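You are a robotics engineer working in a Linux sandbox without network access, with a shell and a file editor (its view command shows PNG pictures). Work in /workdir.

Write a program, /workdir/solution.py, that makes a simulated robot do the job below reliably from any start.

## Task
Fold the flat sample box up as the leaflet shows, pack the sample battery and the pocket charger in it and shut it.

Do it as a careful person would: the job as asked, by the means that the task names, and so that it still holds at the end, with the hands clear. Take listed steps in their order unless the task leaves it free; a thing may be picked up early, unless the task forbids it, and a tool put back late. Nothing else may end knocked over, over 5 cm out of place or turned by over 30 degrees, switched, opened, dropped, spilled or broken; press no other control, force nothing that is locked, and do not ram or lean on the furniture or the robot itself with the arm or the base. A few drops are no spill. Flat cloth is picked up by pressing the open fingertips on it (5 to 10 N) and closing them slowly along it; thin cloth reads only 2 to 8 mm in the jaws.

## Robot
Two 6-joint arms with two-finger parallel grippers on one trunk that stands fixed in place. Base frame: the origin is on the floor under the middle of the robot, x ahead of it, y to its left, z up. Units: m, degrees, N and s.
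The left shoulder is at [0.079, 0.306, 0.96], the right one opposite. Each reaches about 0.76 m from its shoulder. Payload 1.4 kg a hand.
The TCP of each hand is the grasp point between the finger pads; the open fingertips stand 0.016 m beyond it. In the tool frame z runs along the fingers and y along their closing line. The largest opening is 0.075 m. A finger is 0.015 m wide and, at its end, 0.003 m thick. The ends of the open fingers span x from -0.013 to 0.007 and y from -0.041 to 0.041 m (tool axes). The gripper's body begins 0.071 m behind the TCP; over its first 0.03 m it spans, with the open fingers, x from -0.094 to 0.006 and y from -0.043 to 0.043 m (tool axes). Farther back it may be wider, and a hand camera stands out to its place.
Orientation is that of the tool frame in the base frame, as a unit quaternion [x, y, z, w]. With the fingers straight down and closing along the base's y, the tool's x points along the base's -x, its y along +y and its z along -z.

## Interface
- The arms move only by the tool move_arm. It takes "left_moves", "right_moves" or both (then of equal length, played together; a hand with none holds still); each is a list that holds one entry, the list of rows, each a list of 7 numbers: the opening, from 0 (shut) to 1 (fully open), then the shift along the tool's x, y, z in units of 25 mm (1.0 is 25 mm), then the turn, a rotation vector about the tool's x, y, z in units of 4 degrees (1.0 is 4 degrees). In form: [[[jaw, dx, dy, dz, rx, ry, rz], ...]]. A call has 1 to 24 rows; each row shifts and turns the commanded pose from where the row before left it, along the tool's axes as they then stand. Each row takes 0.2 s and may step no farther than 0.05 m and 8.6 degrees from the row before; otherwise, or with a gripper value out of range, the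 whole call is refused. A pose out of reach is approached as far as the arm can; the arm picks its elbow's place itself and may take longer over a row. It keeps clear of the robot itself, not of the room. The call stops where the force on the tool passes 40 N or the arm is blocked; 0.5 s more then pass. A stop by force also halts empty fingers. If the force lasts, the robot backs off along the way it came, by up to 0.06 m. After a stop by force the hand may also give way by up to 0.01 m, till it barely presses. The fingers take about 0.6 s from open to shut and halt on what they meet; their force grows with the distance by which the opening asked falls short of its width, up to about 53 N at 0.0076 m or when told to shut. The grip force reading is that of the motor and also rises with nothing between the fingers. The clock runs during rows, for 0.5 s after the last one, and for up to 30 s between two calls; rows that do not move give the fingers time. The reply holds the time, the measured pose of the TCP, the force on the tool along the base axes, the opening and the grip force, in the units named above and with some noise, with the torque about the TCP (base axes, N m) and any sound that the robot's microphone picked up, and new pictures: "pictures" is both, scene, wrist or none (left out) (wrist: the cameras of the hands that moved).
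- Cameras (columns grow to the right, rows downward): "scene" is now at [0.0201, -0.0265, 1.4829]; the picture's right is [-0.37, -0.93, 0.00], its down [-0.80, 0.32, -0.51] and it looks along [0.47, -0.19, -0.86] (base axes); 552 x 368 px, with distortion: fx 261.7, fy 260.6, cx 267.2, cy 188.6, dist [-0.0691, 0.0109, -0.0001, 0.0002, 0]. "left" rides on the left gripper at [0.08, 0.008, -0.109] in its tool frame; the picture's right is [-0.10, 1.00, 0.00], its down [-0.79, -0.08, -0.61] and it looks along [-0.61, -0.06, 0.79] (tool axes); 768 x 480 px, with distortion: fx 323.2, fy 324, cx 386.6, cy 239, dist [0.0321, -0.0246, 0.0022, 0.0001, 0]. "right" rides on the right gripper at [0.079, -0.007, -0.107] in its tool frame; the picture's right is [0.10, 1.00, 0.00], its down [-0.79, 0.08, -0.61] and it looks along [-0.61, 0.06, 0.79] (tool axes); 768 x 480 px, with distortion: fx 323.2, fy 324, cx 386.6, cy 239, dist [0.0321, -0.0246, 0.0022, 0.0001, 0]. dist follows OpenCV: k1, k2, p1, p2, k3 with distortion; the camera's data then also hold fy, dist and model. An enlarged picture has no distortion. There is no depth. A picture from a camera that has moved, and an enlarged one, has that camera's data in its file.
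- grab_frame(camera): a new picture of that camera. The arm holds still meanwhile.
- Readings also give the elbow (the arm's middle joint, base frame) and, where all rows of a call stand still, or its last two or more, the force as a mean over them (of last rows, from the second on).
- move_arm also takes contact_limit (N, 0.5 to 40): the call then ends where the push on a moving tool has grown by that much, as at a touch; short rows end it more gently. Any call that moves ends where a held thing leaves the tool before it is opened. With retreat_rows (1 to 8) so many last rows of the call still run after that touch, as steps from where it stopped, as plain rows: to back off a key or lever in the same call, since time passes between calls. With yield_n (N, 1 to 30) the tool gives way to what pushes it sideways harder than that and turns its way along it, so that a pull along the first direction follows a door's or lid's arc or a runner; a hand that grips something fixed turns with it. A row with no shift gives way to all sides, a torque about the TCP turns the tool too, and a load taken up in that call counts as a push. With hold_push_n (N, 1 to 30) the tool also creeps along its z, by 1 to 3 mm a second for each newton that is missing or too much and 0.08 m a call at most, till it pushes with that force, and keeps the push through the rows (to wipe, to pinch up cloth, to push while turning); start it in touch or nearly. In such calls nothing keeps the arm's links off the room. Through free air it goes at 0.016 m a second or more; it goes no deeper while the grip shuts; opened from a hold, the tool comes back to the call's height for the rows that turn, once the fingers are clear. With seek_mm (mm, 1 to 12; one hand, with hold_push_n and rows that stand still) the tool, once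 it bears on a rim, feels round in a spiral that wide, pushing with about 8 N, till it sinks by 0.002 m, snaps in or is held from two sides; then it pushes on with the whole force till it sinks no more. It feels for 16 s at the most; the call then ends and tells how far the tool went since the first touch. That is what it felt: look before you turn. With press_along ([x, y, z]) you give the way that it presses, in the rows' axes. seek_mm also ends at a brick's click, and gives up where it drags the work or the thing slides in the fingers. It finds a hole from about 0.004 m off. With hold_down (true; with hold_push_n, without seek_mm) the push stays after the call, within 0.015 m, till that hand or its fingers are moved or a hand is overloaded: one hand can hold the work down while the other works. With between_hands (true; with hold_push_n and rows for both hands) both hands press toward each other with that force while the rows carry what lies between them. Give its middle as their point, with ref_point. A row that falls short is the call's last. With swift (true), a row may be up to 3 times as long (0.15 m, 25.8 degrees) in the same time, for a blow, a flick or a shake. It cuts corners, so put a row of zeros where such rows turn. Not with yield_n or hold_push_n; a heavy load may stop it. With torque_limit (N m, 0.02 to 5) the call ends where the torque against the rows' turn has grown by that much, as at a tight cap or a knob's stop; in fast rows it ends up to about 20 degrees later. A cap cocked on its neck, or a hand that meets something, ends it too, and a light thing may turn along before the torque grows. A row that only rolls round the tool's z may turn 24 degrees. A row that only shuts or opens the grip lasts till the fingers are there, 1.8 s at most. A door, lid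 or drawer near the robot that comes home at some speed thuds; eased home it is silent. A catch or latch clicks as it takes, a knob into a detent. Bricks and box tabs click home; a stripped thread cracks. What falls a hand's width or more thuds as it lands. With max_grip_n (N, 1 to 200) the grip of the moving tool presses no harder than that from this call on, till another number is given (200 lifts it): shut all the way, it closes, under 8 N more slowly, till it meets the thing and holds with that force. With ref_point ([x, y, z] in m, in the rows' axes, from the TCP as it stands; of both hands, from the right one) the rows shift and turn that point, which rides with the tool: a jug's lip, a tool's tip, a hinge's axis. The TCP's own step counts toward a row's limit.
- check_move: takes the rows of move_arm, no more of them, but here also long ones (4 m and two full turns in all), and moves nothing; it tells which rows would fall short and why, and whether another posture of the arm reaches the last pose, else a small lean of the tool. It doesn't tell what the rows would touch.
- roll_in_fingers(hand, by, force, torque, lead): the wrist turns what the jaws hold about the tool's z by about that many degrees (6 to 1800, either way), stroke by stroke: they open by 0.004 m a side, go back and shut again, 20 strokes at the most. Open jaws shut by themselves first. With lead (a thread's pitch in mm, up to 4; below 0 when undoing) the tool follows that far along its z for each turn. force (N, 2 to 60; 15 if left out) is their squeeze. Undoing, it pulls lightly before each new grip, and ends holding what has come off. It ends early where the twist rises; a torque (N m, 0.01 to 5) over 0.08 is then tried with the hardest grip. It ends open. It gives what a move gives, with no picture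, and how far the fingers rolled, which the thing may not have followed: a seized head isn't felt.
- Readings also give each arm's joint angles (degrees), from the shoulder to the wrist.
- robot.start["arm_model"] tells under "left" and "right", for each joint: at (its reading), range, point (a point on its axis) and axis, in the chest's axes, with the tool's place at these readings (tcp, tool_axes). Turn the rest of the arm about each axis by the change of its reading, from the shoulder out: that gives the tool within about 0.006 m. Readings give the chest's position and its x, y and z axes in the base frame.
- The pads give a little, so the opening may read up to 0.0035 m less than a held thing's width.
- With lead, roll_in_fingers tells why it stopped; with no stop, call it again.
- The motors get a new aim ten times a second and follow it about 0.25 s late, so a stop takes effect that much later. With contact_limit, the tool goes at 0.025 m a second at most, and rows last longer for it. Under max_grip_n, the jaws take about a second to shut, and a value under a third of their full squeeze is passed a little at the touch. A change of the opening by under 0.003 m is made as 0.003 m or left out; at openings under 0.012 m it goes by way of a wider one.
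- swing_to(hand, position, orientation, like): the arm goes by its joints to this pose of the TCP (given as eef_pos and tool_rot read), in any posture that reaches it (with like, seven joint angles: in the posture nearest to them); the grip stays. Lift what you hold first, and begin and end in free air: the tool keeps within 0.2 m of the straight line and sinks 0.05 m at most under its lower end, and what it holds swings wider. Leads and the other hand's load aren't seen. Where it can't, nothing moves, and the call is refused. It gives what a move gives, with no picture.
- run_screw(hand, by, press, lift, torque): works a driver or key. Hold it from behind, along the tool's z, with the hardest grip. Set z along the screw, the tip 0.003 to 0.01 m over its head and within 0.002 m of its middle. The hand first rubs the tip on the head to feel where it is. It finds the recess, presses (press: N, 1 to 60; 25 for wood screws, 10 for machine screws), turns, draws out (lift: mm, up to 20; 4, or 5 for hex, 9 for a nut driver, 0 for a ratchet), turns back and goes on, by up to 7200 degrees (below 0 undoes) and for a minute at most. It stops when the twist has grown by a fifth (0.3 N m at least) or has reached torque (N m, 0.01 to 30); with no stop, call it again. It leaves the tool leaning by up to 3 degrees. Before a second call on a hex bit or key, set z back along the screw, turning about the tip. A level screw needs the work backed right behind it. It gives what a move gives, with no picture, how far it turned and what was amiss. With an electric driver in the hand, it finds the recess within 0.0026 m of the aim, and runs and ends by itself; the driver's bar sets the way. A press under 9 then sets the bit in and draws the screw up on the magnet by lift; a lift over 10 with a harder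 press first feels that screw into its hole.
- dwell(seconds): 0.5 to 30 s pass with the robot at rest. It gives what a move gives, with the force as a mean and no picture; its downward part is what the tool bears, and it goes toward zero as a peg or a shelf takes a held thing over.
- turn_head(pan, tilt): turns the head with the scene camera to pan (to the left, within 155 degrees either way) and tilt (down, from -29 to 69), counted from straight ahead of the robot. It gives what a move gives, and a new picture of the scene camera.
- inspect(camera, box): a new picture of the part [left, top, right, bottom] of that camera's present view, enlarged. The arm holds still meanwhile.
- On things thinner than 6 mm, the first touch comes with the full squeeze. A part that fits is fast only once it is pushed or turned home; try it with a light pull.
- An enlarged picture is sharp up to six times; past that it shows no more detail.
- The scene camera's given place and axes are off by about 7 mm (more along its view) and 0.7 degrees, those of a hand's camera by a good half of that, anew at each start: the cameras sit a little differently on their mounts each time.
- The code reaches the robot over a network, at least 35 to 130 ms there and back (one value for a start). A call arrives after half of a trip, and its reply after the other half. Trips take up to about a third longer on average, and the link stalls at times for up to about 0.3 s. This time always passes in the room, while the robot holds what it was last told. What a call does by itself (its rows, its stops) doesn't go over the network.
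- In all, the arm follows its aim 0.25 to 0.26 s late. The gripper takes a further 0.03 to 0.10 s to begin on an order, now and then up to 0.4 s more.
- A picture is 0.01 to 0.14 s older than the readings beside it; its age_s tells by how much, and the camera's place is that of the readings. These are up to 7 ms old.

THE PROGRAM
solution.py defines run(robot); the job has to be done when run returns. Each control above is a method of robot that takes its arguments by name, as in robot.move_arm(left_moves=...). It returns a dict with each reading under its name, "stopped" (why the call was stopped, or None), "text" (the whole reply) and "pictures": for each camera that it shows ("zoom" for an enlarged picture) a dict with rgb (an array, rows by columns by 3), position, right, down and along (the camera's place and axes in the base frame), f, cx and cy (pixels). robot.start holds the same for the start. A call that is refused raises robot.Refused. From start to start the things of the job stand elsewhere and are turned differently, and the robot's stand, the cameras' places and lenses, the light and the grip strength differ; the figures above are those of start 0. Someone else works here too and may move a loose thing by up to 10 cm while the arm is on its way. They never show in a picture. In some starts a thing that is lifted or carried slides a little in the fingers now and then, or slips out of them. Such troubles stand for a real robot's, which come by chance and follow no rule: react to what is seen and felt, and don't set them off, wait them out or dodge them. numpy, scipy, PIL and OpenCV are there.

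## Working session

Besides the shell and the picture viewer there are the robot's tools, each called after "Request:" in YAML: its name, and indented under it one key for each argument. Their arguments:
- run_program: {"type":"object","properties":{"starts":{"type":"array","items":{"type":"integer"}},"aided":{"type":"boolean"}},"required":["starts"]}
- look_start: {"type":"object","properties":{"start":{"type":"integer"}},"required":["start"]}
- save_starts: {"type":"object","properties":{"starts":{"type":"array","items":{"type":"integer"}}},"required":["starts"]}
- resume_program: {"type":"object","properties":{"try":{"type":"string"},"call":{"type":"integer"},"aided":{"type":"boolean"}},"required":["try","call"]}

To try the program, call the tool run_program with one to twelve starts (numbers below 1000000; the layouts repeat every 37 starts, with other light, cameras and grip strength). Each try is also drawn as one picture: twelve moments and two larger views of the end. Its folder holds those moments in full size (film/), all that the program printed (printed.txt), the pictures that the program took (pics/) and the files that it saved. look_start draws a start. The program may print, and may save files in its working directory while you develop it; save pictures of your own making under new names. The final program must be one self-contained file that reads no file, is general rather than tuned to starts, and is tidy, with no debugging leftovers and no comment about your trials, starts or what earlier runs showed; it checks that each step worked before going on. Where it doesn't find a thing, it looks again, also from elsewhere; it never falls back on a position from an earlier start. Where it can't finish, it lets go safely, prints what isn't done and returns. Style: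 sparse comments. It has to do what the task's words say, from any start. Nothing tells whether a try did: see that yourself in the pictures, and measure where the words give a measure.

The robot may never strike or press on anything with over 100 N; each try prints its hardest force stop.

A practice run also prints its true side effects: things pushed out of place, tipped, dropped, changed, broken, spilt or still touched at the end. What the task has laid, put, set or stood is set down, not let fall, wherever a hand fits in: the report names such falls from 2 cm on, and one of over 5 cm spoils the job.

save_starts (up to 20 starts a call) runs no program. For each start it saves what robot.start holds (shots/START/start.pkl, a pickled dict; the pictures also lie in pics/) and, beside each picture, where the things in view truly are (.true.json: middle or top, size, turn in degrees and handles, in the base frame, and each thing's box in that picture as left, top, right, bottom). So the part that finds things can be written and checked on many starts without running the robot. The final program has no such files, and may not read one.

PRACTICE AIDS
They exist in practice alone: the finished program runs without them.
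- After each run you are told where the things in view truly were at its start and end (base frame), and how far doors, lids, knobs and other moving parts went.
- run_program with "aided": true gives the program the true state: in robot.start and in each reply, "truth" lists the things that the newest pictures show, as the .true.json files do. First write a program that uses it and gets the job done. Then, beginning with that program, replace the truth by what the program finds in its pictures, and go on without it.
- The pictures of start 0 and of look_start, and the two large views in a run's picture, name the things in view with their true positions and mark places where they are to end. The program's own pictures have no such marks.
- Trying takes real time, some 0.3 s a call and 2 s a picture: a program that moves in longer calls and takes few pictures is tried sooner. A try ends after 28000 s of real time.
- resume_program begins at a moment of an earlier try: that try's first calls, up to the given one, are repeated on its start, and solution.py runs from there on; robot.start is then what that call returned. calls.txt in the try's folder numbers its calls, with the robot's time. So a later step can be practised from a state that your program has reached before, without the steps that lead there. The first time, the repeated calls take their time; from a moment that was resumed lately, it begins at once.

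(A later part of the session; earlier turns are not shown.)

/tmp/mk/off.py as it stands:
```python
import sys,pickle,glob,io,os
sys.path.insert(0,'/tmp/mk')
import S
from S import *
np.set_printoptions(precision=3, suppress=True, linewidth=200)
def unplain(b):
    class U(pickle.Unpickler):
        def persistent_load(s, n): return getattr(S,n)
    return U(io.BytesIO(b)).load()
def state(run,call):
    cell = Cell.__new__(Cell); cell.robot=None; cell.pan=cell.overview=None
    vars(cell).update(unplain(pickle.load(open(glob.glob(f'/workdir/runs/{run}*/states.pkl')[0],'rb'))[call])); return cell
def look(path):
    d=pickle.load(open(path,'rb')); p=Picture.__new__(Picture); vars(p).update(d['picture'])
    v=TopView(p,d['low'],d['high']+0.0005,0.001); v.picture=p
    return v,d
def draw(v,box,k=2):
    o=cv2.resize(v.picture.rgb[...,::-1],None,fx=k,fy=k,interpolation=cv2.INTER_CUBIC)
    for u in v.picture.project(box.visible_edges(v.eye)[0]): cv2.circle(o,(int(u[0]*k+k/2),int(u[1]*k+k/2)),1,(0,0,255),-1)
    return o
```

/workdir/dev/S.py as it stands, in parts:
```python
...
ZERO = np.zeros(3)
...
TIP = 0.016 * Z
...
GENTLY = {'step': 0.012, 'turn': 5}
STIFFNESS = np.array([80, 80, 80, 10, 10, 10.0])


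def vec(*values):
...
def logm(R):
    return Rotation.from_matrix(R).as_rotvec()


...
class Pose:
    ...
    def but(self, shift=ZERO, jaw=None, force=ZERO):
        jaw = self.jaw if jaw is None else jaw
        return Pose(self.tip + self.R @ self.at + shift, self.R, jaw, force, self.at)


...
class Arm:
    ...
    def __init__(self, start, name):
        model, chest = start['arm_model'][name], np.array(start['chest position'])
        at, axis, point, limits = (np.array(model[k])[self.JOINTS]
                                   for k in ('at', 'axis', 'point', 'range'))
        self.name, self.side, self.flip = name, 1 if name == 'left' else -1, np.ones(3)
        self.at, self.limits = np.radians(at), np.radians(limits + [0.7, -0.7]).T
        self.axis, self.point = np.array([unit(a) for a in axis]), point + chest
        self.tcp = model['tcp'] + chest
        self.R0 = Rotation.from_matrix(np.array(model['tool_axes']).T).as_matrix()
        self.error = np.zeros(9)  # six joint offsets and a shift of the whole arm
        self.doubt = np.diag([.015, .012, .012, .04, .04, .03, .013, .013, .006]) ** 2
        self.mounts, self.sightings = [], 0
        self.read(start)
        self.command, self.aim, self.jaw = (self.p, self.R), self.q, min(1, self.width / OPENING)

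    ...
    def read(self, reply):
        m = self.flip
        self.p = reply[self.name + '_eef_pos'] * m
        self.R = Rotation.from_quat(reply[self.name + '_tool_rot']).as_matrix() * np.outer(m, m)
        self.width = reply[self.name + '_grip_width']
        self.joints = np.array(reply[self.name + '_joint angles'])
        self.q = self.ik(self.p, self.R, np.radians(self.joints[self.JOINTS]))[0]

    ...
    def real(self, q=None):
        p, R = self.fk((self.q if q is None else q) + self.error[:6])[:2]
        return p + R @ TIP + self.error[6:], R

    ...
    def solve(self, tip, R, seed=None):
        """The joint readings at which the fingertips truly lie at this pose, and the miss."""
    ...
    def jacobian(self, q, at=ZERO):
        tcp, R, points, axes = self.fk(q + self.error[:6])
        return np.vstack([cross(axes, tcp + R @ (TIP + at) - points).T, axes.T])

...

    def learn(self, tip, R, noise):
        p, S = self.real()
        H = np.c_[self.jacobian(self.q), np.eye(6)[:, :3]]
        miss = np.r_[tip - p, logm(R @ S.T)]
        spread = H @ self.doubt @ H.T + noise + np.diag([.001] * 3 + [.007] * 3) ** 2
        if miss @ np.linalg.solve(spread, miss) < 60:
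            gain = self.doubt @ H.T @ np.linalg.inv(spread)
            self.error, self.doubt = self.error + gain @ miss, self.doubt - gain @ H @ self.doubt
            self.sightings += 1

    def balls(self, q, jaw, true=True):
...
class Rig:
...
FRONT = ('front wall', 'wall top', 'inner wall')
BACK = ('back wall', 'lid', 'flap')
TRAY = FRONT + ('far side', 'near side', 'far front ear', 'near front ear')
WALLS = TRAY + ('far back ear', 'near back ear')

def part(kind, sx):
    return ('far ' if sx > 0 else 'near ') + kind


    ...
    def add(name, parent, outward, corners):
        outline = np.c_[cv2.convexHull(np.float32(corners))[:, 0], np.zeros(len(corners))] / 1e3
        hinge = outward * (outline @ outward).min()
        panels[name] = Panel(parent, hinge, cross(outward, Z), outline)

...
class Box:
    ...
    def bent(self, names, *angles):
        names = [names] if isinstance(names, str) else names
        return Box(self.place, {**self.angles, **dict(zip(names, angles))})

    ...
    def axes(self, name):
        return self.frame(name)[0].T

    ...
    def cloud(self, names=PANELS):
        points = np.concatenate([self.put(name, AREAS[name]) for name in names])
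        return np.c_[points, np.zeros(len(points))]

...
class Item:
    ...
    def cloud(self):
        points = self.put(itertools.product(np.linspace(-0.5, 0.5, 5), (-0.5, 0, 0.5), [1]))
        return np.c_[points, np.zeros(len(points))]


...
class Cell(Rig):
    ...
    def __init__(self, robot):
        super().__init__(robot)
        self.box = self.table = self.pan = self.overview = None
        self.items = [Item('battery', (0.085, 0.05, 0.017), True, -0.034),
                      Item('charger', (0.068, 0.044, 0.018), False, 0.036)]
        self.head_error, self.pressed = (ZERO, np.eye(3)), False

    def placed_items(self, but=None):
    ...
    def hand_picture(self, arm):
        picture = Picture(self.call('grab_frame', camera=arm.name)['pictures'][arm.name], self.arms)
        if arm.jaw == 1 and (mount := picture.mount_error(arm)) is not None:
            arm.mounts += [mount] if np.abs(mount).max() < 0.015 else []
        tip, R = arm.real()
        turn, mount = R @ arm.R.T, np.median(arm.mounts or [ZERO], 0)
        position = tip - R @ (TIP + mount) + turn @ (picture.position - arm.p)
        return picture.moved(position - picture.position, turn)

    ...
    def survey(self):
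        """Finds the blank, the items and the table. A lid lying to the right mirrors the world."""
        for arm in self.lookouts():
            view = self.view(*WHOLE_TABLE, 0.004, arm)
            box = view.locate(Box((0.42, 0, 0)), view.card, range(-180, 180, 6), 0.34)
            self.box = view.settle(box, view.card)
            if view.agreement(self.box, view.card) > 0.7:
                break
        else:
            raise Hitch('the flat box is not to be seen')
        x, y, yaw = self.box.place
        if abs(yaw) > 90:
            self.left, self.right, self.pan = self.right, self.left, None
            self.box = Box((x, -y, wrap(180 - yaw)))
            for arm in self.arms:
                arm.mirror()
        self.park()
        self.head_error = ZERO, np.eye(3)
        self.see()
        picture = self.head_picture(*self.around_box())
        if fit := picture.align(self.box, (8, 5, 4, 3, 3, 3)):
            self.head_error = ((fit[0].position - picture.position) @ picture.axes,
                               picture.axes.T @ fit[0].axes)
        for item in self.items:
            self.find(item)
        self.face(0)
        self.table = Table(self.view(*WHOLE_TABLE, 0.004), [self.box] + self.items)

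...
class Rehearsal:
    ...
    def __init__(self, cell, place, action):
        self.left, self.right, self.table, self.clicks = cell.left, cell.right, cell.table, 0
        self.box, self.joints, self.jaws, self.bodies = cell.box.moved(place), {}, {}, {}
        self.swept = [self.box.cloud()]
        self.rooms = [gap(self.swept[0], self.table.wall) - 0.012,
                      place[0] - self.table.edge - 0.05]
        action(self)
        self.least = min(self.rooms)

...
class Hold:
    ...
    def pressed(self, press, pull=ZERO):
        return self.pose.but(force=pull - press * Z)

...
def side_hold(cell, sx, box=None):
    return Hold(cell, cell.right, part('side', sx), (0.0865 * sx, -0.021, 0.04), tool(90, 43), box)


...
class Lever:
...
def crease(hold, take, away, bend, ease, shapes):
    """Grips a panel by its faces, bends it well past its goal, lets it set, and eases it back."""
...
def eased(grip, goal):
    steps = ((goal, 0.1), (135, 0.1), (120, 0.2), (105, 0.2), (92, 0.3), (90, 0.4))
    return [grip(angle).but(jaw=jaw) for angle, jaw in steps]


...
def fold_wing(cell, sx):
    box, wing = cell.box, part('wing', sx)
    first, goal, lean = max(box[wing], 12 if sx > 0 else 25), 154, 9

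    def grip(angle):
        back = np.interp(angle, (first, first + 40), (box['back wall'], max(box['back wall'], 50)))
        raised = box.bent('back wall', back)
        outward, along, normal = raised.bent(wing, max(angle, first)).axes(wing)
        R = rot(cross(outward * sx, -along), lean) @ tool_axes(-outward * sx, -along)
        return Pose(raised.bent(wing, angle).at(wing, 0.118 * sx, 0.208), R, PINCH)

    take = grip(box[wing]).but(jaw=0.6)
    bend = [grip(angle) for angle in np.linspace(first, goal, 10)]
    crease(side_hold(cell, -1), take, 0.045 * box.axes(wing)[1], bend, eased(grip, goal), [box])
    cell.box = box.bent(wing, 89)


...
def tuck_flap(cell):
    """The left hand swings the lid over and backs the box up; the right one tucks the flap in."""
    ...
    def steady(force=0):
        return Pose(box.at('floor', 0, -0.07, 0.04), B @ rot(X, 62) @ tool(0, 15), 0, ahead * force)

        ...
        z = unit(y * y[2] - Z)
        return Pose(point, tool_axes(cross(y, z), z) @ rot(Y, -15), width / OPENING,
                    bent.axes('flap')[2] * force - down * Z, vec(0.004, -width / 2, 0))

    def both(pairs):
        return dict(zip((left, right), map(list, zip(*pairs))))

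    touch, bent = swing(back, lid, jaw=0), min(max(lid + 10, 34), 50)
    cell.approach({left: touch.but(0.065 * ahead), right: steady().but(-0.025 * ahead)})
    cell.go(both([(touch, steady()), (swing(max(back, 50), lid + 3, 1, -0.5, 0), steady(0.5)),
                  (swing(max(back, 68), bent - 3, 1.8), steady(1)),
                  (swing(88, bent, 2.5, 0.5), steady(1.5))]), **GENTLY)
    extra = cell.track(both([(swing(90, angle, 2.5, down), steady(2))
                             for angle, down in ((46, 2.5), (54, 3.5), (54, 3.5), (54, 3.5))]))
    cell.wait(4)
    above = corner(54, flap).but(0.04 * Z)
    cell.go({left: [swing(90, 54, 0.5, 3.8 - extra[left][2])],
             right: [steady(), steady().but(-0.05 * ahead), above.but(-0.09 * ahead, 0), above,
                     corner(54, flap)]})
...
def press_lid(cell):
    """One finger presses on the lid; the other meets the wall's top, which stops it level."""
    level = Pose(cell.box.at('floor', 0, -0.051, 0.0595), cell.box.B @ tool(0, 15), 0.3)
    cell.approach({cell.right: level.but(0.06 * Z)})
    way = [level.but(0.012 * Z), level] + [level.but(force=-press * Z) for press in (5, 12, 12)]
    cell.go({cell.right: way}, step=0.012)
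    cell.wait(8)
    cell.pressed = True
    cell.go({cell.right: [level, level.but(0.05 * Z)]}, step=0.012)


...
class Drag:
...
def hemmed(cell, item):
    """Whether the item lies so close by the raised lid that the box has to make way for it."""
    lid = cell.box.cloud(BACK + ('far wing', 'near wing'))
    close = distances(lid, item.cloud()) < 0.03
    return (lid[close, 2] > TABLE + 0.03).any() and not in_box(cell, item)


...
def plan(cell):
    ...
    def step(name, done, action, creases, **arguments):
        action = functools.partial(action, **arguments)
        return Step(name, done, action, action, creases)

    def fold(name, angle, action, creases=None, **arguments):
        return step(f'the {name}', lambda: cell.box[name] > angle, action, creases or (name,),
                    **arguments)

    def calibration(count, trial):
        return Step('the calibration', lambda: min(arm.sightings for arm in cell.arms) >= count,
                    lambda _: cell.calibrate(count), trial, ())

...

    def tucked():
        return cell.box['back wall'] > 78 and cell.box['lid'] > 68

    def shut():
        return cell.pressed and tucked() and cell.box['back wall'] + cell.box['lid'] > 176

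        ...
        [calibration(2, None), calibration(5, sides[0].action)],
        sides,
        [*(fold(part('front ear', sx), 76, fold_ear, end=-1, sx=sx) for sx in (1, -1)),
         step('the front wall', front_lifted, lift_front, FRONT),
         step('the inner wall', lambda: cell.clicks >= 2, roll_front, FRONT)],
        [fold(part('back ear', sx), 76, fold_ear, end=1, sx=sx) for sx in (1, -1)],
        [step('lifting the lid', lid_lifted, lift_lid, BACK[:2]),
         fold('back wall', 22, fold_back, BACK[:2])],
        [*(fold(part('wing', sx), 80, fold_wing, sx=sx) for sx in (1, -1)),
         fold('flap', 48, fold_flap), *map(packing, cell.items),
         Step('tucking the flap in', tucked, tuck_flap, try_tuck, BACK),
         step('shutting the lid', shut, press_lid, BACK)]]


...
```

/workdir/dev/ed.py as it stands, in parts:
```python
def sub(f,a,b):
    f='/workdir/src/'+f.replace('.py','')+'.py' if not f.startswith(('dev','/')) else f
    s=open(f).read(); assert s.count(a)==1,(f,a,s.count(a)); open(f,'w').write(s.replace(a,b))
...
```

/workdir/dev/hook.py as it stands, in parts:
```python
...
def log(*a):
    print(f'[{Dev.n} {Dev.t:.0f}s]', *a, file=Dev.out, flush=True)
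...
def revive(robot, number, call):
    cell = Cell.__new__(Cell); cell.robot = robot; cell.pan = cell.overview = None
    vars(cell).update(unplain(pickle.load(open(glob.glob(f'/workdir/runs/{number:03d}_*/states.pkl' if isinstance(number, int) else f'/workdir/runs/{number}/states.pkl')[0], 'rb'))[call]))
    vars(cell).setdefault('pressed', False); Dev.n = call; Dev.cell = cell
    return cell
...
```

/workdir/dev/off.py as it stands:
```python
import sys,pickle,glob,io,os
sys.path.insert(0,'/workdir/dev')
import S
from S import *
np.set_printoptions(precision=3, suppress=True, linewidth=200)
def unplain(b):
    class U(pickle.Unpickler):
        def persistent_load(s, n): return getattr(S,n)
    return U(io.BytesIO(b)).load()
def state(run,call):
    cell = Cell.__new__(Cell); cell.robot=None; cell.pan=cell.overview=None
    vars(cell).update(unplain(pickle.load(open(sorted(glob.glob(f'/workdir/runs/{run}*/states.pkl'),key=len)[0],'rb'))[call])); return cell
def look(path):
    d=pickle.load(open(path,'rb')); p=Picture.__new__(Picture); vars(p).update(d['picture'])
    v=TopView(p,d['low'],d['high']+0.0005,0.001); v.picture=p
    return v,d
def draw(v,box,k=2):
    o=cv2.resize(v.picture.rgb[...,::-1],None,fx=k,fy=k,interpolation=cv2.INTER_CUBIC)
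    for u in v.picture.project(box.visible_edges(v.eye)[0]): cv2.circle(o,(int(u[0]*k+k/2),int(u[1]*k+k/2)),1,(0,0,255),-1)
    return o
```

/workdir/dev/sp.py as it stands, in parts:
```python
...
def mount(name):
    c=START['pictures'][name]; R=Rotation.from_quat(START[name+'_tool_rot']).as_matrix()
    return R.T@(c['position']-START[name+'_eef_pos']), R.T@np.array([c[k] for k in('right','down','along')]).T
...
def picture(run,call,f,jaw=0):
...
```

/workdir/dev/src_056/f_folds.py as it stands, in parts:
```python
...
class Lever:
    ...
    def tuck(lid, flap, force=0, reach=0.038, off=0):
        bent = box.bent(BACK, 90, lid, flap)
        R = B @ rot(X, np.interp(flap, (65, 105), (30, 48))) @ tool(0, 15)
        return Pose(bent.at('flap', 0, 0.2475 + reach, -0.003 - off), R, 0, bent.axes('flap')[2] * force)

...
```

View /workdir/runs/079_start174/film.png

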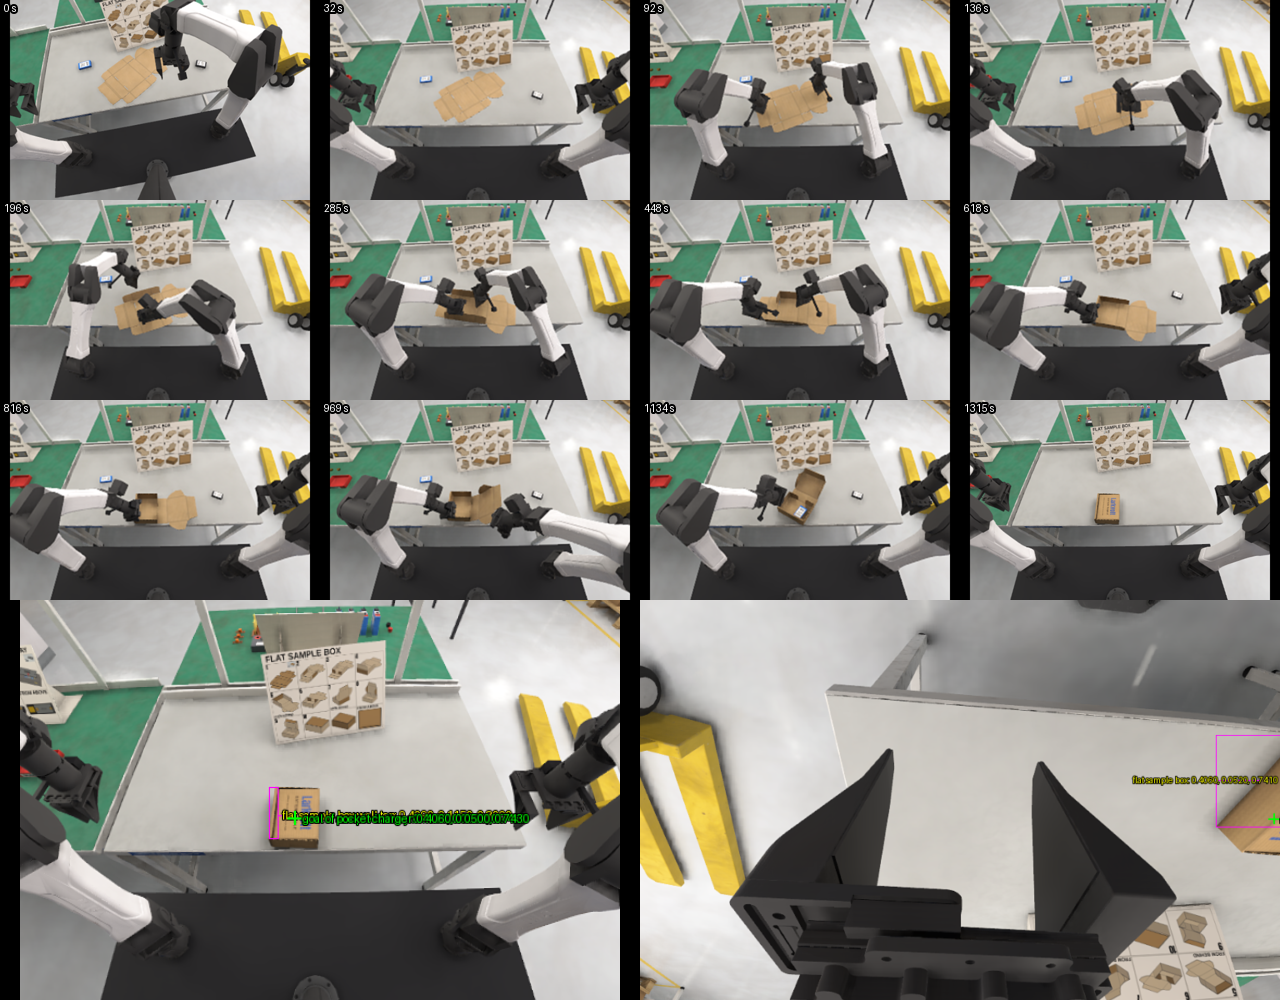

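```bash
cd /workdir; python3 - <<'E'
import glob,re,numpy as np
for d in sorted(glob.glob('runs/0[67]*')):
    try: L=open(d+'/log.txt').read()
    except: continue
    for a in ('left','right'):
        m=re.findall(r'learn '+a+r' \[(.*?)\] \[(.*?)\] mount \[(.*?)\] (\d+) ?(REJ)?',L)
        if len(m)<4: continue
        M=np.array([[float(x) for x in k[2].split()] for k in m]); E=np.array([[float(x) for x in k[0].split()] for k in m])
        dev=np.linalg.norm(M-M[-1],axis=1)
        if dev.max()>2.5 or np.linalg.norm(E[-1])>4 or any(k[4] for k in m) or int(m[-1][3])<len(m)-1: print(d[5:],a,dev.round(1),'last miss',E[-1],[k[3] for k in m],sum(bool(k[4]) for k in m))
E
ls runs/079_start174/pics | head -20 | tr '\n' ' '
```

```text
060_start17 right [0.2 0.2 0.2 0.  0. ] last miss [-0.7 -0.9  0.1] ['1', '1', '2', '3', '3'] 0
066_start17 right [0.1 0.1 0.3 0.  0. ] last miss [-1.2 -0.4  0.4] ['1', '1', '2', '3', '3'] 0
067_start12 right [9.  0.5 0.2 0.  0. ] last miss [-2.8 -1.9  2. ] ['0', '1', '2', '3', '3'] 0
067_start14 right [0.2 0.2 0.7 0.  0. ] last miss [-1.  -0.3  0. ] ['1', '1', '2', '3', '3'] 0
067_start15 right [3.1 0.4 0.5 0.2 0. ] last miss [-1.3  2.4  0.3] ['0', '1', '2', '3', '4'] 0
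068_start54 right [0.6 0.6 0.3 0.  0. ] last miss [-1.6 -0.8  0.5] ['1', '1', '2', '3', '3'] 0
068_start55 right [0.9 5.7 0.9 0.4 0. ] last miss [ 2.3  0.5 -1.1] ['1', '2', '3', '4', '5'] 0
073_start54 right [0.2 0.2 0.2 0.  0. ] last miss [-0.9 -0.3  0.7] ['1', '1', '2', '3', '3'] 0
073_start87 right [0.2 8.9 0.3 0.5 0. ] last miss [ 1.7  0.5 -1.2] ['1', '2', '3', '4', '5'] 0
075_start26 left [13.3  6.6  0.2  1.   0.2  0. ] last miss [ 0.4  5.5 -3.1] ['1', '2', '3', '4', '5', '6'] 1
075_start26 right [12.3  0.4  0.3  0.4  0. ] last miss [-1.4 -1.5  2.1] ['0', '1', '2', '3', '4'] 0
079_start126 right [10.3  4.7  0.8  0.5  0. ] last miss [ 1.5  3.5 -0.7] ['1', '2', '3', '4', '5'] 0
079_start137 left [8.  3.8 0.2 0.1 0. ] last miss [ 0.8  3.6 -0.2] ['1', '2', '3', '4', '5'] 0
079_start137 right [6.8 0.6 0.6 0.1 0. ] last miss [ 0.4 -0.1 -0.2] ['0', '1', '2', '3', '4'] 0
079_start174 left [17.1  8.2  0.3  0.4  0.4  0.   0. ] last miss [ 4.2  5.1 -4.6] ['1', '2', '3', '4', '4', '5', '5'] 2
000_left.json 000_left.png 000_right.json 000_right.png 000_scene.json 000_scene.png 004_scene.json 004_scene.png 005_zoom.json 005_zoom.png 006_scene.json 006_scene.png 007_zoom.json 007_zoom.png 008_zoom.json 008_zoom.png 009_zoom.json 009_zoom.png 010_zoom.json 010_zoom.png 
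```

```bash
cd /workdir; cat dev/ed.py; cat > dev/w18.py <<'E'
from ed import *
sub('a_arm', """STIFFNESS = np.array([80, 80, 80, 10, 10, 10.0])
""", """STIFFNESS = np.array([80, 80, 80, 10, 10, 10.0])
DOUBT = np.diag([.015, .012, .012, .04, .04, .03, .013, .013, .006]) ** 2  # of an arm's error
""")
sub('a_arm', """        self.doubt = np.diag([.015, .012, .012, .04, .04, .03, .013, .013, .006]) ** 2
        self.mounts, self.sightings = [], 0
""", """        self.mounts, self.seen, self.sightings = [], [], 0
""")
sub('a_arm', """    def learn(self, tip, R, noise):
        p, S = self.real()
        H = np.c_[self.jacobian(self.q), np.eye(6)[:, :3]]
        miss = np.r_[tip - p, logm(R @ S.T)]
        spread = H @ self.doubt @ H.T + noise + np.diag([.001] * 3 + [.007] * 3) ** 2
        if miss @ np.linalg.solve(spread, miss) < 60:
            gain = self.doubt @ H.T @ np.linalg.inv(spread)
            self.error, self.doubt = self.error + gain @ miss, self.doubt - gain @ H @ self.doubt
            self.sightings += 1
""", """    def mount(self):
        return np.median(self.mounts or [ZERO], 0)

    def learn(self, tip, R, noise):
        \"\"\"Reckons the error anew from all sightings, with the camera's mount as now known.\"\"\"
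        self.seen.append((self.q, tip - R @ self.mount(), R, noise))
        self.error, self.sightings, doubt = np.zeros(9), 0, DOUBT
        for q, tip, R, noise in self.seen:
            p, S = self.real(q)
            H = np.c_[self.jacobian(q), np.eye(6)[:, :3]]
            miss = np.r_[tip + R @ self.mount() - p, logm(R @ S.T)]
            spread = H @ doubt @ H.T + noise + np.diag([.001] * 3 + [.007] * 3) ** 2
            if miss @ np.linalg.solve(spread, miss) < 60:
                gain = doubt @ H.T @ np.linalg.inv(spread)
                self.error, doubt = self.error + gain @ miss, doubt - gain @ H @ doubt
                self.sightings += 1
""")
sub('e_cell', """        turn, mount = R @ arm.R.T, np.median(arm.mounts or [ZERO], 0)
        position = tip - R @ (TIP + mount) + turn @ (picture.position - arm.p)
""", """        turn = R @ arm.R.T
        position = tip - R @ (TIP + arm.mount()) + turn @ (picture.position - arm.p)
""")
sub('e_cell', """        self.head_error, self.pressed = (ZERO, np.eye(3)), False
""", """        self.head_error = ZERO, np.eye(3)
        self.swung = self.pressed = False
""")
sub('c_box', """BACK = ('back wall', 'lid', 'flap')
""", """BACK = ('back wall', 'lid', 'flap')
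WINGS = ('far wing', 'near wing')
""")
sub('g_job', "BACK + ('far wing', 'near wing')", "BACK + WINGS")
sub('f_folds', """right: steady().but(-0.025 * ahead)})
""", """right: steady().but(-0.025 * ahead)})
    cell.swung = True
""")
sub('g_job', """    def tucked():
""", """    def tuck(_):
        if cell.swung and cell.box['back wall'] < 60:  # a wing may have caught: crease them anew
            cell.swung, cell.box = False, cell.box.bent(WINGS, 80, 80)
        else:
            tuck_flap(cell)

    def tucked():
""")
sub('g_job', "tucked, tuck_flap, try_tuck", "tucked, tuck, try_tuck")
E
cd dev; python3 w18.py; sed -i 's/a\.doubt/DOUBT/' mock.py; sed -i "s/vars(cell).setdefault('pressed', False);/vars(cell).setdefault('pressed', False); vars(cell).setdefault('swung', False);/" hook.py; cd ..; grep -n "=====" runs/079_start131/log.txt | tail -8;  grep -n "=====" runs/079_start114/log.txt | tail -8
```

```text
def sub(f,a,b):
    f='/workdir/src/'+f.replace('.py','')+'.py' if not f.startswith(('dev','/')) else f
    s=open(f).read(); assert s.count(a)==1,(f,a,s.count(a)); open(f,'w').write(s.replace(a,b))
def swap(f,name,new):
    import re
    f='/workdir/src/'+f.replace('.py','')+'.py'; s=open(f).read()
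    m=re.search(r'^( *)(def|class) '+name+r'\b.*?(?=\n\n\1?\S|\n\n\n|\Z)',s,re.S|re.M); ind=m.group(1)
    e=re.compile(r'\n\n+(?= {0,%d}\S)|\n*\Z'%len(ind)).search(s,m.start()); open(f,'w').write(s[:m.start()]+new.strip('\n')+s[e.start():])
55:[337 736s] ===== the back wall
57:[351 781s] ===== the far wing
61:[375 849s] ===== the near wing
65:[401 922s] ===== the flap
67:[415 966s] ===== packing the battery
72:[431 990s] ===== packing the charger
80:[480 1065s] ===== tucking the flap in
84:[513 1150s] ===== shutting the lid
55:[329 734s] ===== the back wall
57:[343 779s] ===== the far wing
61:[367 847s] ===== the near wing
65:[392 917s] ===== the flap
67:[406 961s] ===== packing the battery
74:[432 1011s] ===== packing the charger
79:[447 1034s] ===== tucking the flap in
81:[472 1094s] ===== shutting the lid
```

```bash
cd /workdir; ./build "RESUME=('079_start131',375)
once=[1]
@patch(globals(),'crease')
def _(old,hold,take,away,bend,ease,shapes):
    if once and not isinstance(hold.cell,Rehearsal):
        once.pop(); bend=bend[:-1]; ease=ease[1:]; Dev.force=True
    old(hold,take,away,bend,ease,shapes)
@patch(Cell,'see')
def _(old,s,*g):
    old(s,*g)
    if getattr(Dev,'force',0): Dev.force=False; s.box=s.box.bent('near wing',89)
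"
```

```text
(no output)
```

Request:
resume_program:
  try: "079_start131"
  call: 375
  aided: true

```text
start 131: the program ran to its end; ended at 1170 s after 145 calls; force stops 0; side effects: none; picture: runs/080_start131/film.png
truly, at the start (base frame, m): flat sample box middle [0.387, -0.089, 0.741], turned -163.0 degrees; sample battery middle [0.453, 0.185, 0.748], turned -111.0 degrees; flat sample box inside top [0.387, -0.091, 0.743], turned -163.0 degrees; pocket charger middle [0.43, -0.448, 0.749], turned 77.0 degrees; flat sample box right back ear middle [0.304, -0.212, 0.741], turned to 0.0 degrees (shut 90.0, open 0.0); flat sample box right side middle [0.276, -0.123, 0.741], turned to -0.0 degrees (shut 90.0, open 0.0); flat sample box right lid wing middle [0.344, -0.301, 0.741], turned to 0.0 degrees (shut 90.0, open 0.0); flat sample box back wall middle [0.415, -0.181, 0.741], turned to -0.0 degrees (shut 90.0, open 0.0); flat sample box right front ear middle [0.249, -0.035, 0.741], turned to -0.0 degrees (shut 90.0, open 0.0); flat sample box lid middle [0.441, -0.267, 0.741], turned to -0.0 degrees (shut 90.0, open 0.0); flat sample box front wall middle [0.359, 0.002, 0.741], turned to -0.0 degrees (shut 90.0, open 0.0); flat sample box wall top middle [0.349, 0.033, 0.741], turned to -0.0 degrees (shut 90.0, open 0.0); flat sample box lid flap middle [0.467, -0.349, 0.741], turned to -0.0 degrees (shut 90.0, open 0.0); flat sample box left back ear middle [0.524, -0.144, 0.741], turned to 0.0 degrees (shut 90.0, open 0.0); flat sample box left side middle [0.497, -0.055, 0.741], turned to -0.0 degrees (shut 90.0, open 0.0); flat sample box inner wall middle [0.34, 0.064, 0.741], turned to -0.0 degrees (shut 90.0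, open 0.0)
truly, at the end (base frame, m): flat sample box middle [0.401, 0.054, 0.741], turned -180.0 degrees; sample battery middle [0.365, 0.045, 0.751], turned -180.0 degrees; flat sample box inside top [0.401, 0.052, 0.743], turned -180.0 degrees; flat sample box wall top middle [0.401, 0.117, 0.8], turned to 81.5 degrees (shut 90.0, open 0.0)
truly, parts that move: flat sample box right back ear turns from 90 (shut) to 0 (open) degrees: 0 at the start, -3 to 150.9 on the way, 89.8 at the end; flat sample box right side turns from 90 (shut) to 0 (open) degrees: -0 at the start, -0 to 135.7 on the way, 89.2 at the end; flat sample box right lid wing turns from 90 (shut) to 0 (open) degrees: 0 at the start, 0 to 138.4 on the way, 88.1 at the end; flat sample box back wall turns from 90 (shut) to 0 (open) degrees: -0 at the start, -0.4 to 90.4 on the way, 87.8 at the end; flat sample box right front ear turns from 90 (shut) to 0 (open) degrees: -0 at the start, -3 to 151.4 on the way, 89.6 at the end; flat sample box lid turns from 90 (shut) to 0 (open) degrees: -0 at the start, -0 to 91.8 on the way, 91.8 at the end; flat sample box front wall turns from 90 (shut) to 0 (open) degrees: -0 at the start, -0 to 92.5 on the way, 89.6 at the end; flat sample box wall top turns from 90 (shut) to 0 (open) degrees: -0 at the start, -0 to 88.2 on the way, 81.5 at the end
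[]
END box 0.401 -0.054 0 err(1,6,0.0) S+~90 S-~90 FE+~90 FE-~90 fr~90 top=82 in~98 BE+~83 BE-~93 bk~86 lid~93 flap~75 W+~90 W-~89 520 calls
```

```bash
cd /workdir; dev/lg 080_start131 370 530 | cut -c1-200; diff dev/src_068/f_folds.py src/f_folds.py | head -40; tail -5 runs/077_start26/solution.py runs/078_start26/solution.py | cut -c1-200
```

```text
[375 0s] ===== the near wing
   [377 850s] find battery [ 0.463 -0.399 20.375] err(4,8,0) z0.748 tilt0
   [378 850s] find charger [ 0.434  0.497 14.875] err(-7,6,2) z0.749 tilt0
   [378 850s] move_box [ 0.42  -0.083  0.   ] > 0.418 -0.086 0 err(1,7,0.4) TRAY BE+~83 BE-~93 bk~34 lid~20 W+~90 > 0.417 -0.086 0 err(2,6,0.4) TRAY BE+~83 BE-~93 bk~35 lid~20 W+~90 W-~85
[401 918s] ===== the flap > 0.418 -0.086 0 err(1,6,0.8) TRAY BE+~83 BE-~93 bk~24 lid~16 flap=62 W+~90 W-~89
[415 963s] ===== packing the battery
   [417 963s] carry_in battery > 0.418 -0.086 0 err(1,6,0.8) TRAY BE+~83 BE-~93 bk~24 lid~16 flap=62 W+~90 W-~89
   [429 987s] find battery [ 0.383 -0.073 90.   ] err(1,5,0) z0.751 tilt0 > 0.418 -0.086 0 err(1,6,0.8) TRAY BE+~83 BE-~93 bk~24 lid~16 flap=62 W+~90 W-~89
[431 987s] ===== packing the charger
   [432 987s] move_box [ 0.455  0.207 10.   ] > 0.459 0.197 9 err(-2,8,0.8) TRAY BE bk=21 lid=20 flap=62 W+=90 W-=82(est 89)
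   [464 1029s] carry_in charger > 0.459 0.197 9 err(-2,8,0.8) TRAY BE bk=21 lid=20 flap=62 W+=90 W-=82(est 89)
   [477 1059s] find battery [  0.421   0.206 100.   ] err(-1,7,1) z0.751 tilt0
   [478 1059s] find charger [ 0.488  0.211 97.75 ] err(-1,8,1) z0.752 tilt0 > 0.459 0.197 9 err(-2,8,0.8) TRAY BE bk=21 lid=20 flap=62 W+=90 W-=82(est 89)
[479 1059s] ===== tucking the flap in
   [479 1059s] move_box [ 0.4   -0.048  0.   ] > 0.401 -0.049 0 err(0,7,1.5) TRAY BE+~83 BE-~93 bk~24 lid=18 flap=62 W+~90 W-=82(est 89) > 0.401 -0.053 0 err(2,6,0.0) TRAY BE+~83 BE-~93 bk~87 lid~82 f
[513 1146s] ===== shutting the lid > 0.401 -0.054 0 err(1,6,0.0) TRAY BE+~83 BE-~93 bk~86 lid~93 flap~75 W+~90 W-~89
   [520 1170s] END 354s real {'turn_head': 4, 'inspect': 21, 'move_arm': 226, 'dwell': 62, 'grab_frame': 7}

107c107,108
<         cell.go({arm: landing[1:], hold.arm: pulls[1:len(landing)]})
---
>         for pose, pull in zip(landing[1:], pulls[1:]):  # one by one, so that each comes to rest
>             cell.go({arm: [pose], hold.arm: [pull]})
162a164
>     cell.box = box.bent(side, 81)
355a358
>     cell.box = box.bent(wing, 89)
405a409
>     cell.swung = Truetail: option used in invalid context -- 5
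```

```bash
cd /workdir; ./build "RESUME=('079_start131',375)
once=[1]
@patch(globals(),'crease')
def _(old,hold,take,away,bend,ease,shapes):
    if once and not isinstance(hold.cell,Rehearsal):
        once.pop(); bend=bend[:-2]; ease=ease[2:]; Dev.force=True
    old(hold,take,away,bend,ease,shapes)
@patch(Cell,'see')
def _(old,s,*g):
    old(s,*g)
    if getattr(Dev,'force',0): Dev.force=False; s.box=s.box.bent('near wing',89)
"
```

```text
(no output)
```

Request:
resume_program:
  try: "079_start131"
  call: 375
  aided: true

```text
start 131: the program ran to its end; ended at 1457 s after 271 calls; force stops 0; side effects: none; picture: runs/081_start131/film.png
truly, at the start (base frame, m): flat sample box middle [0.387, -0.089, 0.741], turned -163.0 degrees; sample battery middle [0.453, 0.185, 0.748], turned -111.0 degrees; flat sample box inside top [0.387, -0.091, 0.743], turned -163.0 degrees; pocket charger middle [0.43, -0.448, 0.749], turned 77.0 degrees; flat sample box right back ear middle [0.304, -0.212, 0.741], turned to 0.0 degrees (shut 90.0, open 0.0); flat sample box right side middle [0.276, -0.123, 0.741], turned to -0.0 degrees (shut 90.0, open 0.0); flat sample box right lid wing middle [0.344, -0.301, 0.741], turned to 0.0 degrees (shut 90.0, open 0.0); flat sample box back wall middle [0.415, -0.181, 0.741], turned to -0.0 degrees (shut 90.0, open 0.0); flat sample box right front ear middle [0.249, -0.035, 0.741], turned to -0.0 degrees (shut 90.0, open 0.0); flat sample box lid middle [0.441, -0.267, 0.741], turned to -0.0 degrees (shut 90.0, open 0.0); flat sample box front wall middle [0.359, 0.002, 0.741], turned to -0.0 degrees (shut 90.0, open 0.0); flat sample box wall top middle [0.349, 0.033, 0.741], turned to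 -0.0 degrees (shut 90.0, open 0.0); flat sample box lid flap middle [0.467, -0.349, 0.741], turned to -0.0 degrees (shut 90.0, open 0.0); flat sample box left back ear middle [0.524, -0.144, 0.741], turned to 0.0 degrees (shut 90.0, open 0.0); flat sample box left side middle [0.497, -0.055, 0.741], turned to -0.0 degrees (shut 90.0, open 0.0); flat sample box inner wall middle [0.34, 0.064, 0.741], turned to -0.0 degrees (shut 90.0, open 0.0)
truly, at the end (base frame, m): flat sample box middle [0.433, 0.048, 0.741], turned -175.0 degrees; sample battery middle [0.404, 0.029, 0.751], turned -178.0 degrees; flat sample box inside top [0.433, 0.047, 0.743], turned -175.0 degrees; pocket charger middle [0.473, 0.036, 0.752], turned 179.0 degrees; flat sample box lid flap middle [0.449, -0.123, 0.894], turned to 72.5 degrees (shut 90.0, open 0.0); flat sample box right lid wing middle [0.358, -0.095, 0.84], turned to 72.9 degrees (shut 90.0, open 0.0); flat sample box lid middle [0.447, -0.101, 0.825], turned to 16.7 degrees (shut 90.0, open 0.0)
truly, parts that move: flat sample box right back ear turns from 90 (shut) to 0 (open) degrees: 0 at the start, 0 to 92.5 on the way, 89.2 at the end; flat sample box right side turns from 90 (shut) to 0 (open) degrees: -0 at the start, -0 to 90.1 on the way, 88.8 at the end; flat sample box right lid wing turns from 90 (shut) to 0 (open) degrees: 0 at the start, 0 to 123.7 on the way, 72.9 at the end; flat sample box back wall turns from 90 (shut) to 0 (open) degrees: -0 at the start, -0 to 90.5 on the way, 36.5 at the end; flat sample box right front ear turns from 90 (shut) to 0 (open) degrees: -0 at the start, -0 to 89.6 on the way, 89.6 at the end; flat sample box lid turns from 90 (shut) to 0 (open) degrees: -0 at the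 start, -0 to 42.1 on the way, 16.7 at the end; flat sample box front wall turns from 90 (shut) to 0 (open) degrees: -0 at the start, -0 to 90.4 on the way, 89.6 at the end; flat sample box wall top turns from 90 (shut) to 0 (open) degrees: -0 at the start, -0 to 81.6 on the way, 81.6 at the end
Hitch: stopped in row 2 (left hand): the held thing left the tool; the commanded pose is now the measured one
Hitch: stopped in row 14 (right hand): the held thing left the tool; the commanded pose is now the measured one
Hitch: stopped in row 17 (right hand): the held thing left the tool; the commanded pose is now the measured one
Hitch: stopped in row 19 (right hand): the held thing left the tool; the commanded pose is now the measured one
Hitch: stopped in row 8 (right hand): the held thing left the tool; the commanded pose is now the measured one
Hitch: stopped in row 18 (right hand): the held thing left the tool; the commanded pose is now the measured one
Hitch: stopped in row 19 (right hand): the held thing left the tool; the commanded pose is now the measured one
['the near wing', 'tucking the flap in', 'shutting the lid']
END box 0.433 -0.048 -5 err(1,6,-0.1) S+~90 S-~90 FE+~90 FE-~90 fr~90 top~81 in~98 BE+~83 BE-~93 bk~38 lid=17 flap=72 W+~91 W-=73 646 calls
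```

```bash
cd /workdir; sed -n '/tucking/,$p' runs/081_start131/log.txt | sed -E 's/S\+.*in[~=][0-9]+/TRAY/' | cut -c1-200
```

```text
[479 1060s] ===== tucking the flap in
[479 1060s] move_box [ 0.4   -0.048  0.   ]
[488 1088s] see box 0.400 -0.050 -1 err(-0,7,1.6) TRAY BE+~83 BE-~93 bk~22 lid=19 flap=62 W+~90 W-=73(est 89) 1s
[502 1120s] STOPPED stopped in row 2 (left hand): the held thing left the tool; the commanded pose is now the measured one | t: 1119.7 left_eef_pos: [0.4002, 0.073, 0.8804] left_tool_rot: [-0.052, 0.9
[502 1120s] HITCH ('stopped in row 2 (left hand): the held thing left the tool; the commanded pose is now the measured one',) go:354 < track:373 < tuck_flap:1646 < tuck:1995 < act:2047
[514 1140s] see box 0.400 -0.062 -2 err(0,6,1.1) TRAY BE+~83 BE-~93 bk~50 lid~19 flap=73 W+~90 W-~89 4s
[514 1140s] ===== tucking the flap in
[515 1140s] see box 0.400 -0.062 -2 err(-0,6,1.1) TRAY BE+~83 BE-~93 bk~49 lid~20 flap=73 W+~80 W-~80 4s
[515 1140s] ===== the far wing
[515 1140s] move_box [ 0.4   -0.048  7.5  ]
[524 1170s] see box 0.401 -0.054 7 err(1,8,0.7) TRAY BE+~83 BE-~93 bk~49 lid~20 flap=73 W+~80 W-~80 1s
[530 1189s] STOPPED stopped in row 14 (right hand): the held thing left the tool; the commanded pose is now the measured one | t: 1189.2 left_eef_pos: [0.3158, 0.0887, 0.8007] left_tool_rot: [0.687, 0
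[530 1189s] HITCH ('stopped in row 14 (right hand): the held thing left the tool; the commanded pose is now the measured one',) go:354 < crease:1401 < fold_wing:1582
[542 1209s] see box 0.401 -0.046 8 err(2,7,0.4) TRAY BE+~83 BE-~93 bk~37 lid=19 flap=72 W+~91 W-=59(est 80) 1s
[542 1209s] ===== the near wing
[548 1229s] STOPPED stopped in row 17 (right hand): the held thing left the tool; the commanded pose is now the measured one | t: 1228.8 left_eef_pos: [0.3235, 0.0836, 0.8009] left_tool_rot: [0.687, 0
[548 1229s] HITCH ('stopped in row 17 (right hand): the held thing left the tool; the commanded pose is now the measured one',) go:354 < crease:1401 < fold_wing:1582
[559 1245s] see box 0.414 -0.044 7 err(0,10,0.7) TRAY BE+~83 BE-~93 bk~37 lid=17 flap=73 W+~91 W-=73 1s
[559 1245s] ===== the near wing
[559 1245s] move_box [ 0.4   -0.048 -5.   ]
[567 1268s] see box 0.404 -0.059 -6 err(1,8,1.0) TRAY BE+~83 BE-~93 bk~37 lid=17 flap=73 W+~91 W-=73 1s
[573 1288s] STOPPED stopped in row 19 (right hand): the held thing left the tool; the commanded pose is now the measured one | t: 1288.2 left_eef_pos: [0.3188, 0.0764, 0.8026] left_tool_rot: [0.599, 0
[573 1288s] HITCH ('stopped in row 19 (right hand): the held thing left the tool; the commanded pose is now the measured one',) go:354 < crease:1401 < fold_wing:1582
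[584 1305s] see box 0.421 -0.054 -8 err(1,6,0.4) TRAY BE+~83 BE-~93 bk~38 lid~17 flap=73 W+~91 W-=73 1s
[584 1305s] ===== the near wing
[593 1341s] STOPPED stopped in row 8 (right hand): the held thing left the tool; the commanded pose is now the measured one | t: 1341.2 left_eef_pos: [0.3424, 0.0712, 0.804] left_tool_rot: [0.576, 0.7
[593 1341s] HITCH ('stopped in row 8 (right hand): the held thing left the tool; the commanded pose is now the measured one',) go:354 < crease:1403 < fold_wing:1582
[604 1358s] see box 0.451 -0.059 -13 err(2,7,-0.1) TRAY BE+~83 BE-~93 bk~38 lid~21 flap~70 W+~91 W-=69 1s
[604 1358s] ===== the near wing
[604 1358s] move_box [ 0.4   -0.048  0.   ]
[612 1381s] see box 0.400 -0.057 -1 err(2,6,0.1) TRAY BE+~83 BE-~93 bk~38 lid=18 flap=73 W+~91 W-=69 1s
[618 1401s] STOPPED stopped in row 18 (right hand): the held thing left the tool; the commanded pose is now the measured one | t: 1400.9 left_eef_pos: [0.3166, 0.0812, 0.8009] left_tool_rot: [0.629, 0
[618 1401s] HITCH ('stopped in row 18 (right hand): the held thing left the tool; the commanded pose is now the measured one',) go:354 < crease:1401 < fold_wing:1582
[629 1418s] see box 0.416 -0.050 -2 err(-0,10,-0.1) TRAY BE+~83 BE-~93 bk~38 lid=17 flap=73 W+~91 W-=73 1s
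[629 1418s] ===== the near wing
[635 1440s] STOPPED stopped in row 19 (right hand): the held thing left the tool; the commanded pose is now the measured one | t: 1439.6 left_eef_pos: [0.3322, 0.0692, 0.8024] left_tool_rot: [0.616, 0
[635 1440s] HITCH ('stopped in row 19 (right hand): the held thing left the tool; the commanded pose is now the measured one',) go:354 < crease:1401 < fold_wing:1582
[646 1457s] see box 0.433 -0.048 -5 err(1,6,-0.1) TRAY BE+~83 BE-~93 bk~38 lid=17 flap=72 W+~91 W-=73 1s
[646 1457s] END 647s real {'turn_head': 4, 'inspect': 27, 'move_arm': 484, 'dwell': 59, 'grab_frame': 6, 'swing_to': 6}
```

```bash
cd /workdir; grep -h -A3 "near wing" runs/081_start131/log.txt | head -8 | sed -E 's/S\+.*in[~=][0-9]+/TRAY/' | cut -c1-200; cat > dev/w19.py <<'E'
from ed import *
sub('e_cell', """        self.head_error = ZERO, np.eye(3)
        self.swung = self.pressed = False
""", """        self.head_error = ZERO, np.eye(3)
        self.pressed = set()  # the creases that have been bent all the way and held there
""")
sub('f_folds', """    cell.swung = True
""", "")
sub('f_folds', "cell.pressed = True", "cell.pressed.add('lid')")
sub('f_folds', """    crease(side_hold(cell, -1), take, 0.045 * box.axes(wing)[1], bend, eased(grip, goal), [box])
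""", """    cell.pressed.discard(wing)
    crease(side_hold(cell, -1), take, 0.045 * box.axes(wing)[1], bend, eased(grip, goal), [box])
    cell.pressed.add(wing)
""")
sub('e_cell', """        self.swept = [self.box.cloud()]
""", """        self.swept, self.pressed = [self.box.cloud()], set()
""")
sub('g_job', """    def tuck(_):
        if cell.swung and cell.box['back wall'] < 60:  # a wing may have caught: crease them anew
            cell.swung, cell.box = False, cell.box.bent(WINGS, 80, 80)
        else:
            tuck_flap(cell)

""", "")
sub('g_job', "tucked, tuck, try_tuck", "tucked, tuck_flap, try_tuck")
sub('g_job', "return cell.pressed and tucked() and cell.box['back wall'] + cell.box['lid'] > 176", "level = cell.box['back wall'] + cell.box['lid'] > 176\n        return 'lid' in cell.pressed and tucked() and level")
sub('g_job', """    def calibration(count, trial):
""", """    def wing(sx):
        name = part('wing', sx)
        return step(f'the {name}', lambda: name in cell.pressed and cell.box[name] > 80,
                    fold_wing, (name,), sx=sx)

    def calibration(count, trial):
""")
sub('g_job', """        [*(fold(part('wing', sx), 80, fold_wing, sx=sx) for sx in (1, -1)),
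         fold('flap', 48, fold_flap), *map(packing, cell.items),
""", """        [wing(1), wing(-1), fold('flap', 48, fold_flap), *map(packing, cell.items),
""")
sub('dev/../../dev/hook.py' if 0 else '/workdir/dev/hook.py', "vars(cell).setdefault('pressed', False); vars(cell).setdefault('swung', False);", "cell.pressed = cell.pressed if isinstance(cell.pressed, set) else {w for w in WINGS if cell.box[w] > 80};")
E
cd dev; python3 w19.py; cd ..; ./build "RESUME=('079_start131',375)
todo=[0,2,0]
@patch(globals(),'crease')
def _(old,hold,take,away,bend,ease,shapes):
    if todo and not isinstance(hold.cell,Rehearsal):
        k=todo.pop(0)
        old(hold,take,away,bend[:len(bend)-k],ease[k:],shapes); raise Hitch('test')
    old(hold,take,away,bend,ease,shapes)
todo[:]=[1,0]
@patch(globals(),'revive')
def _(old,*a):
    c=old(*a); c.pressed=set(); return c
todo[:]=[0,0,1]
Dev.stop=lambda s:'pack' in s.name
"
```

```text
[375 0s] ===== the near wing
[377 850s] find battery [ 0.463 -0.399 20.375] err(4,8,0) z0.748 tilt0
[378 850s] find charger [ 0.434  0.497 14.875] err(-7,6,2) z0.749 tilt0
[378 850s] move_box [ 0.42  -0.083  0.   ]
--
[542 1209s] ===== the near wing
[548 1229s] STOPPED stopped in row 17 (right hand): the held thing left the tool; the commanded pose is now the measured one | t: 1228.8 left_eef_pos: [0.3235, 0.0836, 0.8009] left_tool_rot: [0.687, 0
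[548 1229s] HITCH ('stopped in row 17 (right hand): the held thing left the tool; the commanded pose is now the measured one',) go:354 < crease:1401 < fold_wing:1582
```

```bash
cd /workdir; ./build "RESUME=('079_start131',375)
todo=[None,2,0,None]
@patch(globals(),'crease')
def _(old,hold,take,away,bend,ease,shapes):
    if todo and not isinstance(hold.cell,Rehearsal) and (k:=todo.pop(0)) is not None:
        old(hold,take,away,bend[:len(bend)-k],ease[k:],shapes); raise Hitch('test')
    old(hold,take,away,bend,ease,shapes)
@patch(globals(),'revive')
def _(old,*a):
    c=old(*a); c.pressed=set(); return c
Dev.stop=lambda s:'pack' in s.name
"
```

```text
(no output)
```

Request:
resume_program:
  try: "079_start131"
  call: 375
  aided: true

```text
start 131: the program ran to its end; ended at 1173 s after 121 calls; force stops 0; side effects: none; picture: runs/082_start131/film.png
truly, at the start (base frame, m): flat sample box middle [0.387, -0.089, 0.741], turned -163.0 degrees; sample battery middle [0.453, 0.185, 0.748], turned -111.0 degrees; flat sample box inside top [0.387, -0.091, 0.743], turned -163.0 degrees; pocket charger middle [0.43, -0.448, 0.749], turned 77.0 degrees; flat sample box right back ear middle [0.304, -0.212, 0.741], turned to 0.0 degrees (shut 90.0, open 0.0); flat sample box right side middle [0.276, -0.123, 0.741], turned to -0.0 degrees (shut 90.0, open 0.0); flat sample box right lid wing middle [0.344, -0.301, 0.741], turned to 0.0 degrees (shut 90.0, open 0.0); flat sample box back wall middle [0.415, -0.181, 0.741], turned to -0.0 degrees (shut 90.0, open 0.0); flat sample box right front ear middle [0.249, -0.035, 0.741], turned to -0.0 degrees (shut 90.0, open 0.0); flat sample box lid middle [0.441, -0.267, 0.741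], turned to -0.0 degrees (shut 90.0, open 0.0); flat sample box front wall middle [0.359, 0.002, 0.741], turned to -0.0 degrees (shut 90.0, open 0.0); flat sample box wall top middle [0.349, 0.033, 0.741], turned to -0.0 degrees (shut 90.0, open 0.0); flat sample box lid flap middle [0.467, -0.349, 0.741], turned to -0.0 degrees (shut 90.0, open 0.0); flat sample box left back ear middle [0.524, -0.144, 0.741], turned to 0.0 degrees (shut 90.0, open 0.0); flat sample box left side middle [0.497, -0.055, 0.741], turned to -0.0 degrees (shut 90.0, open 0.0); flat sample box inner wall middle [0.34, 0.064, 0.741], turned to -0.0 degrees (shut 90.0, open 0.0)
truly, at the end (base frame, m): flat sample box middle [0.422, 0.084, 0.741], turned -180.0 degrees; sample battery middle [0.459, 0.407, 0.748], turned -110.0 degrees; flat sample box inside top [0.422, 0.082, 0.743], turned -180.0 degrees; pocket charger middle [0.441, -0.491, 0.749], turned 77.0 degrees; flat sample box lid flap middle [0.422, -0.124, 0.867], turned to 61.7 degrees (shut 90.0, open 0.0); flat sample box wall top middle [0.422, 0.147, 0.8], turned to 81.5 degrees (shut 90.0, open 0.0); flat sample box front wall middle [0.422, 0.151, 0.771], turned to 89.6 degrees (shut 90.0, open 0.0); flat sample box inner wall middle [0.422, 0.144, 0.772], turned to 97.7 degrees (shut 90.0, open 0.0)
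truly, parts that move: flat sample box right back ear turns from 90 (shut) to 0 (open) degrees: 0 at the start, 0 to 89.8 on the way, 89.7 at the end; flat sample box right side turns from 90 (shut) to 0 (open) degrees: -0 at the start, -0 to 90.1 on the way, 89.6 at the end; flat sample box right lid wing turns from 90 (shut) to 0 (open) degrees: 0 at the start, 0 to 150.2 on the way, 89.5 at the end; flat sample box back wall turns from 90 (shut) to 0 (open) degrees: -0 at the start, -0 to 50.3 on the way, 21.4 at the end; flat sample box right front ear turns from 90 (shut) to 0 (open) degrees: -0 at the start, -0 to -0 on the way, -0 at the end; flat sample box lid turns from 90 (shut) to 0 (open) degrees: -0 at the start, -0 to 24 on the way, 19.6 at the end; flat sample box front wall turns from 90 (shut) to 0 (open) degrees: -0 at the start, -0 to 89.6 on the way, 89.6 at the end; flat sample box wall top turns from 90 (shut) to 0 (open) degrees: -0 at the start, -0 to 81.5 on the way, 81.5 at the end
Hitch: test
Hitch: test
END box 0.422 -0.084 0 err(0,6,0.4) S+~90 S-~90 FE+~90 FE-~90 fr=90 top=82 in=98 BE+~83 BE-~93 bk~21 lid~21 flap=62 W+~90 W-~89 496 calls
```

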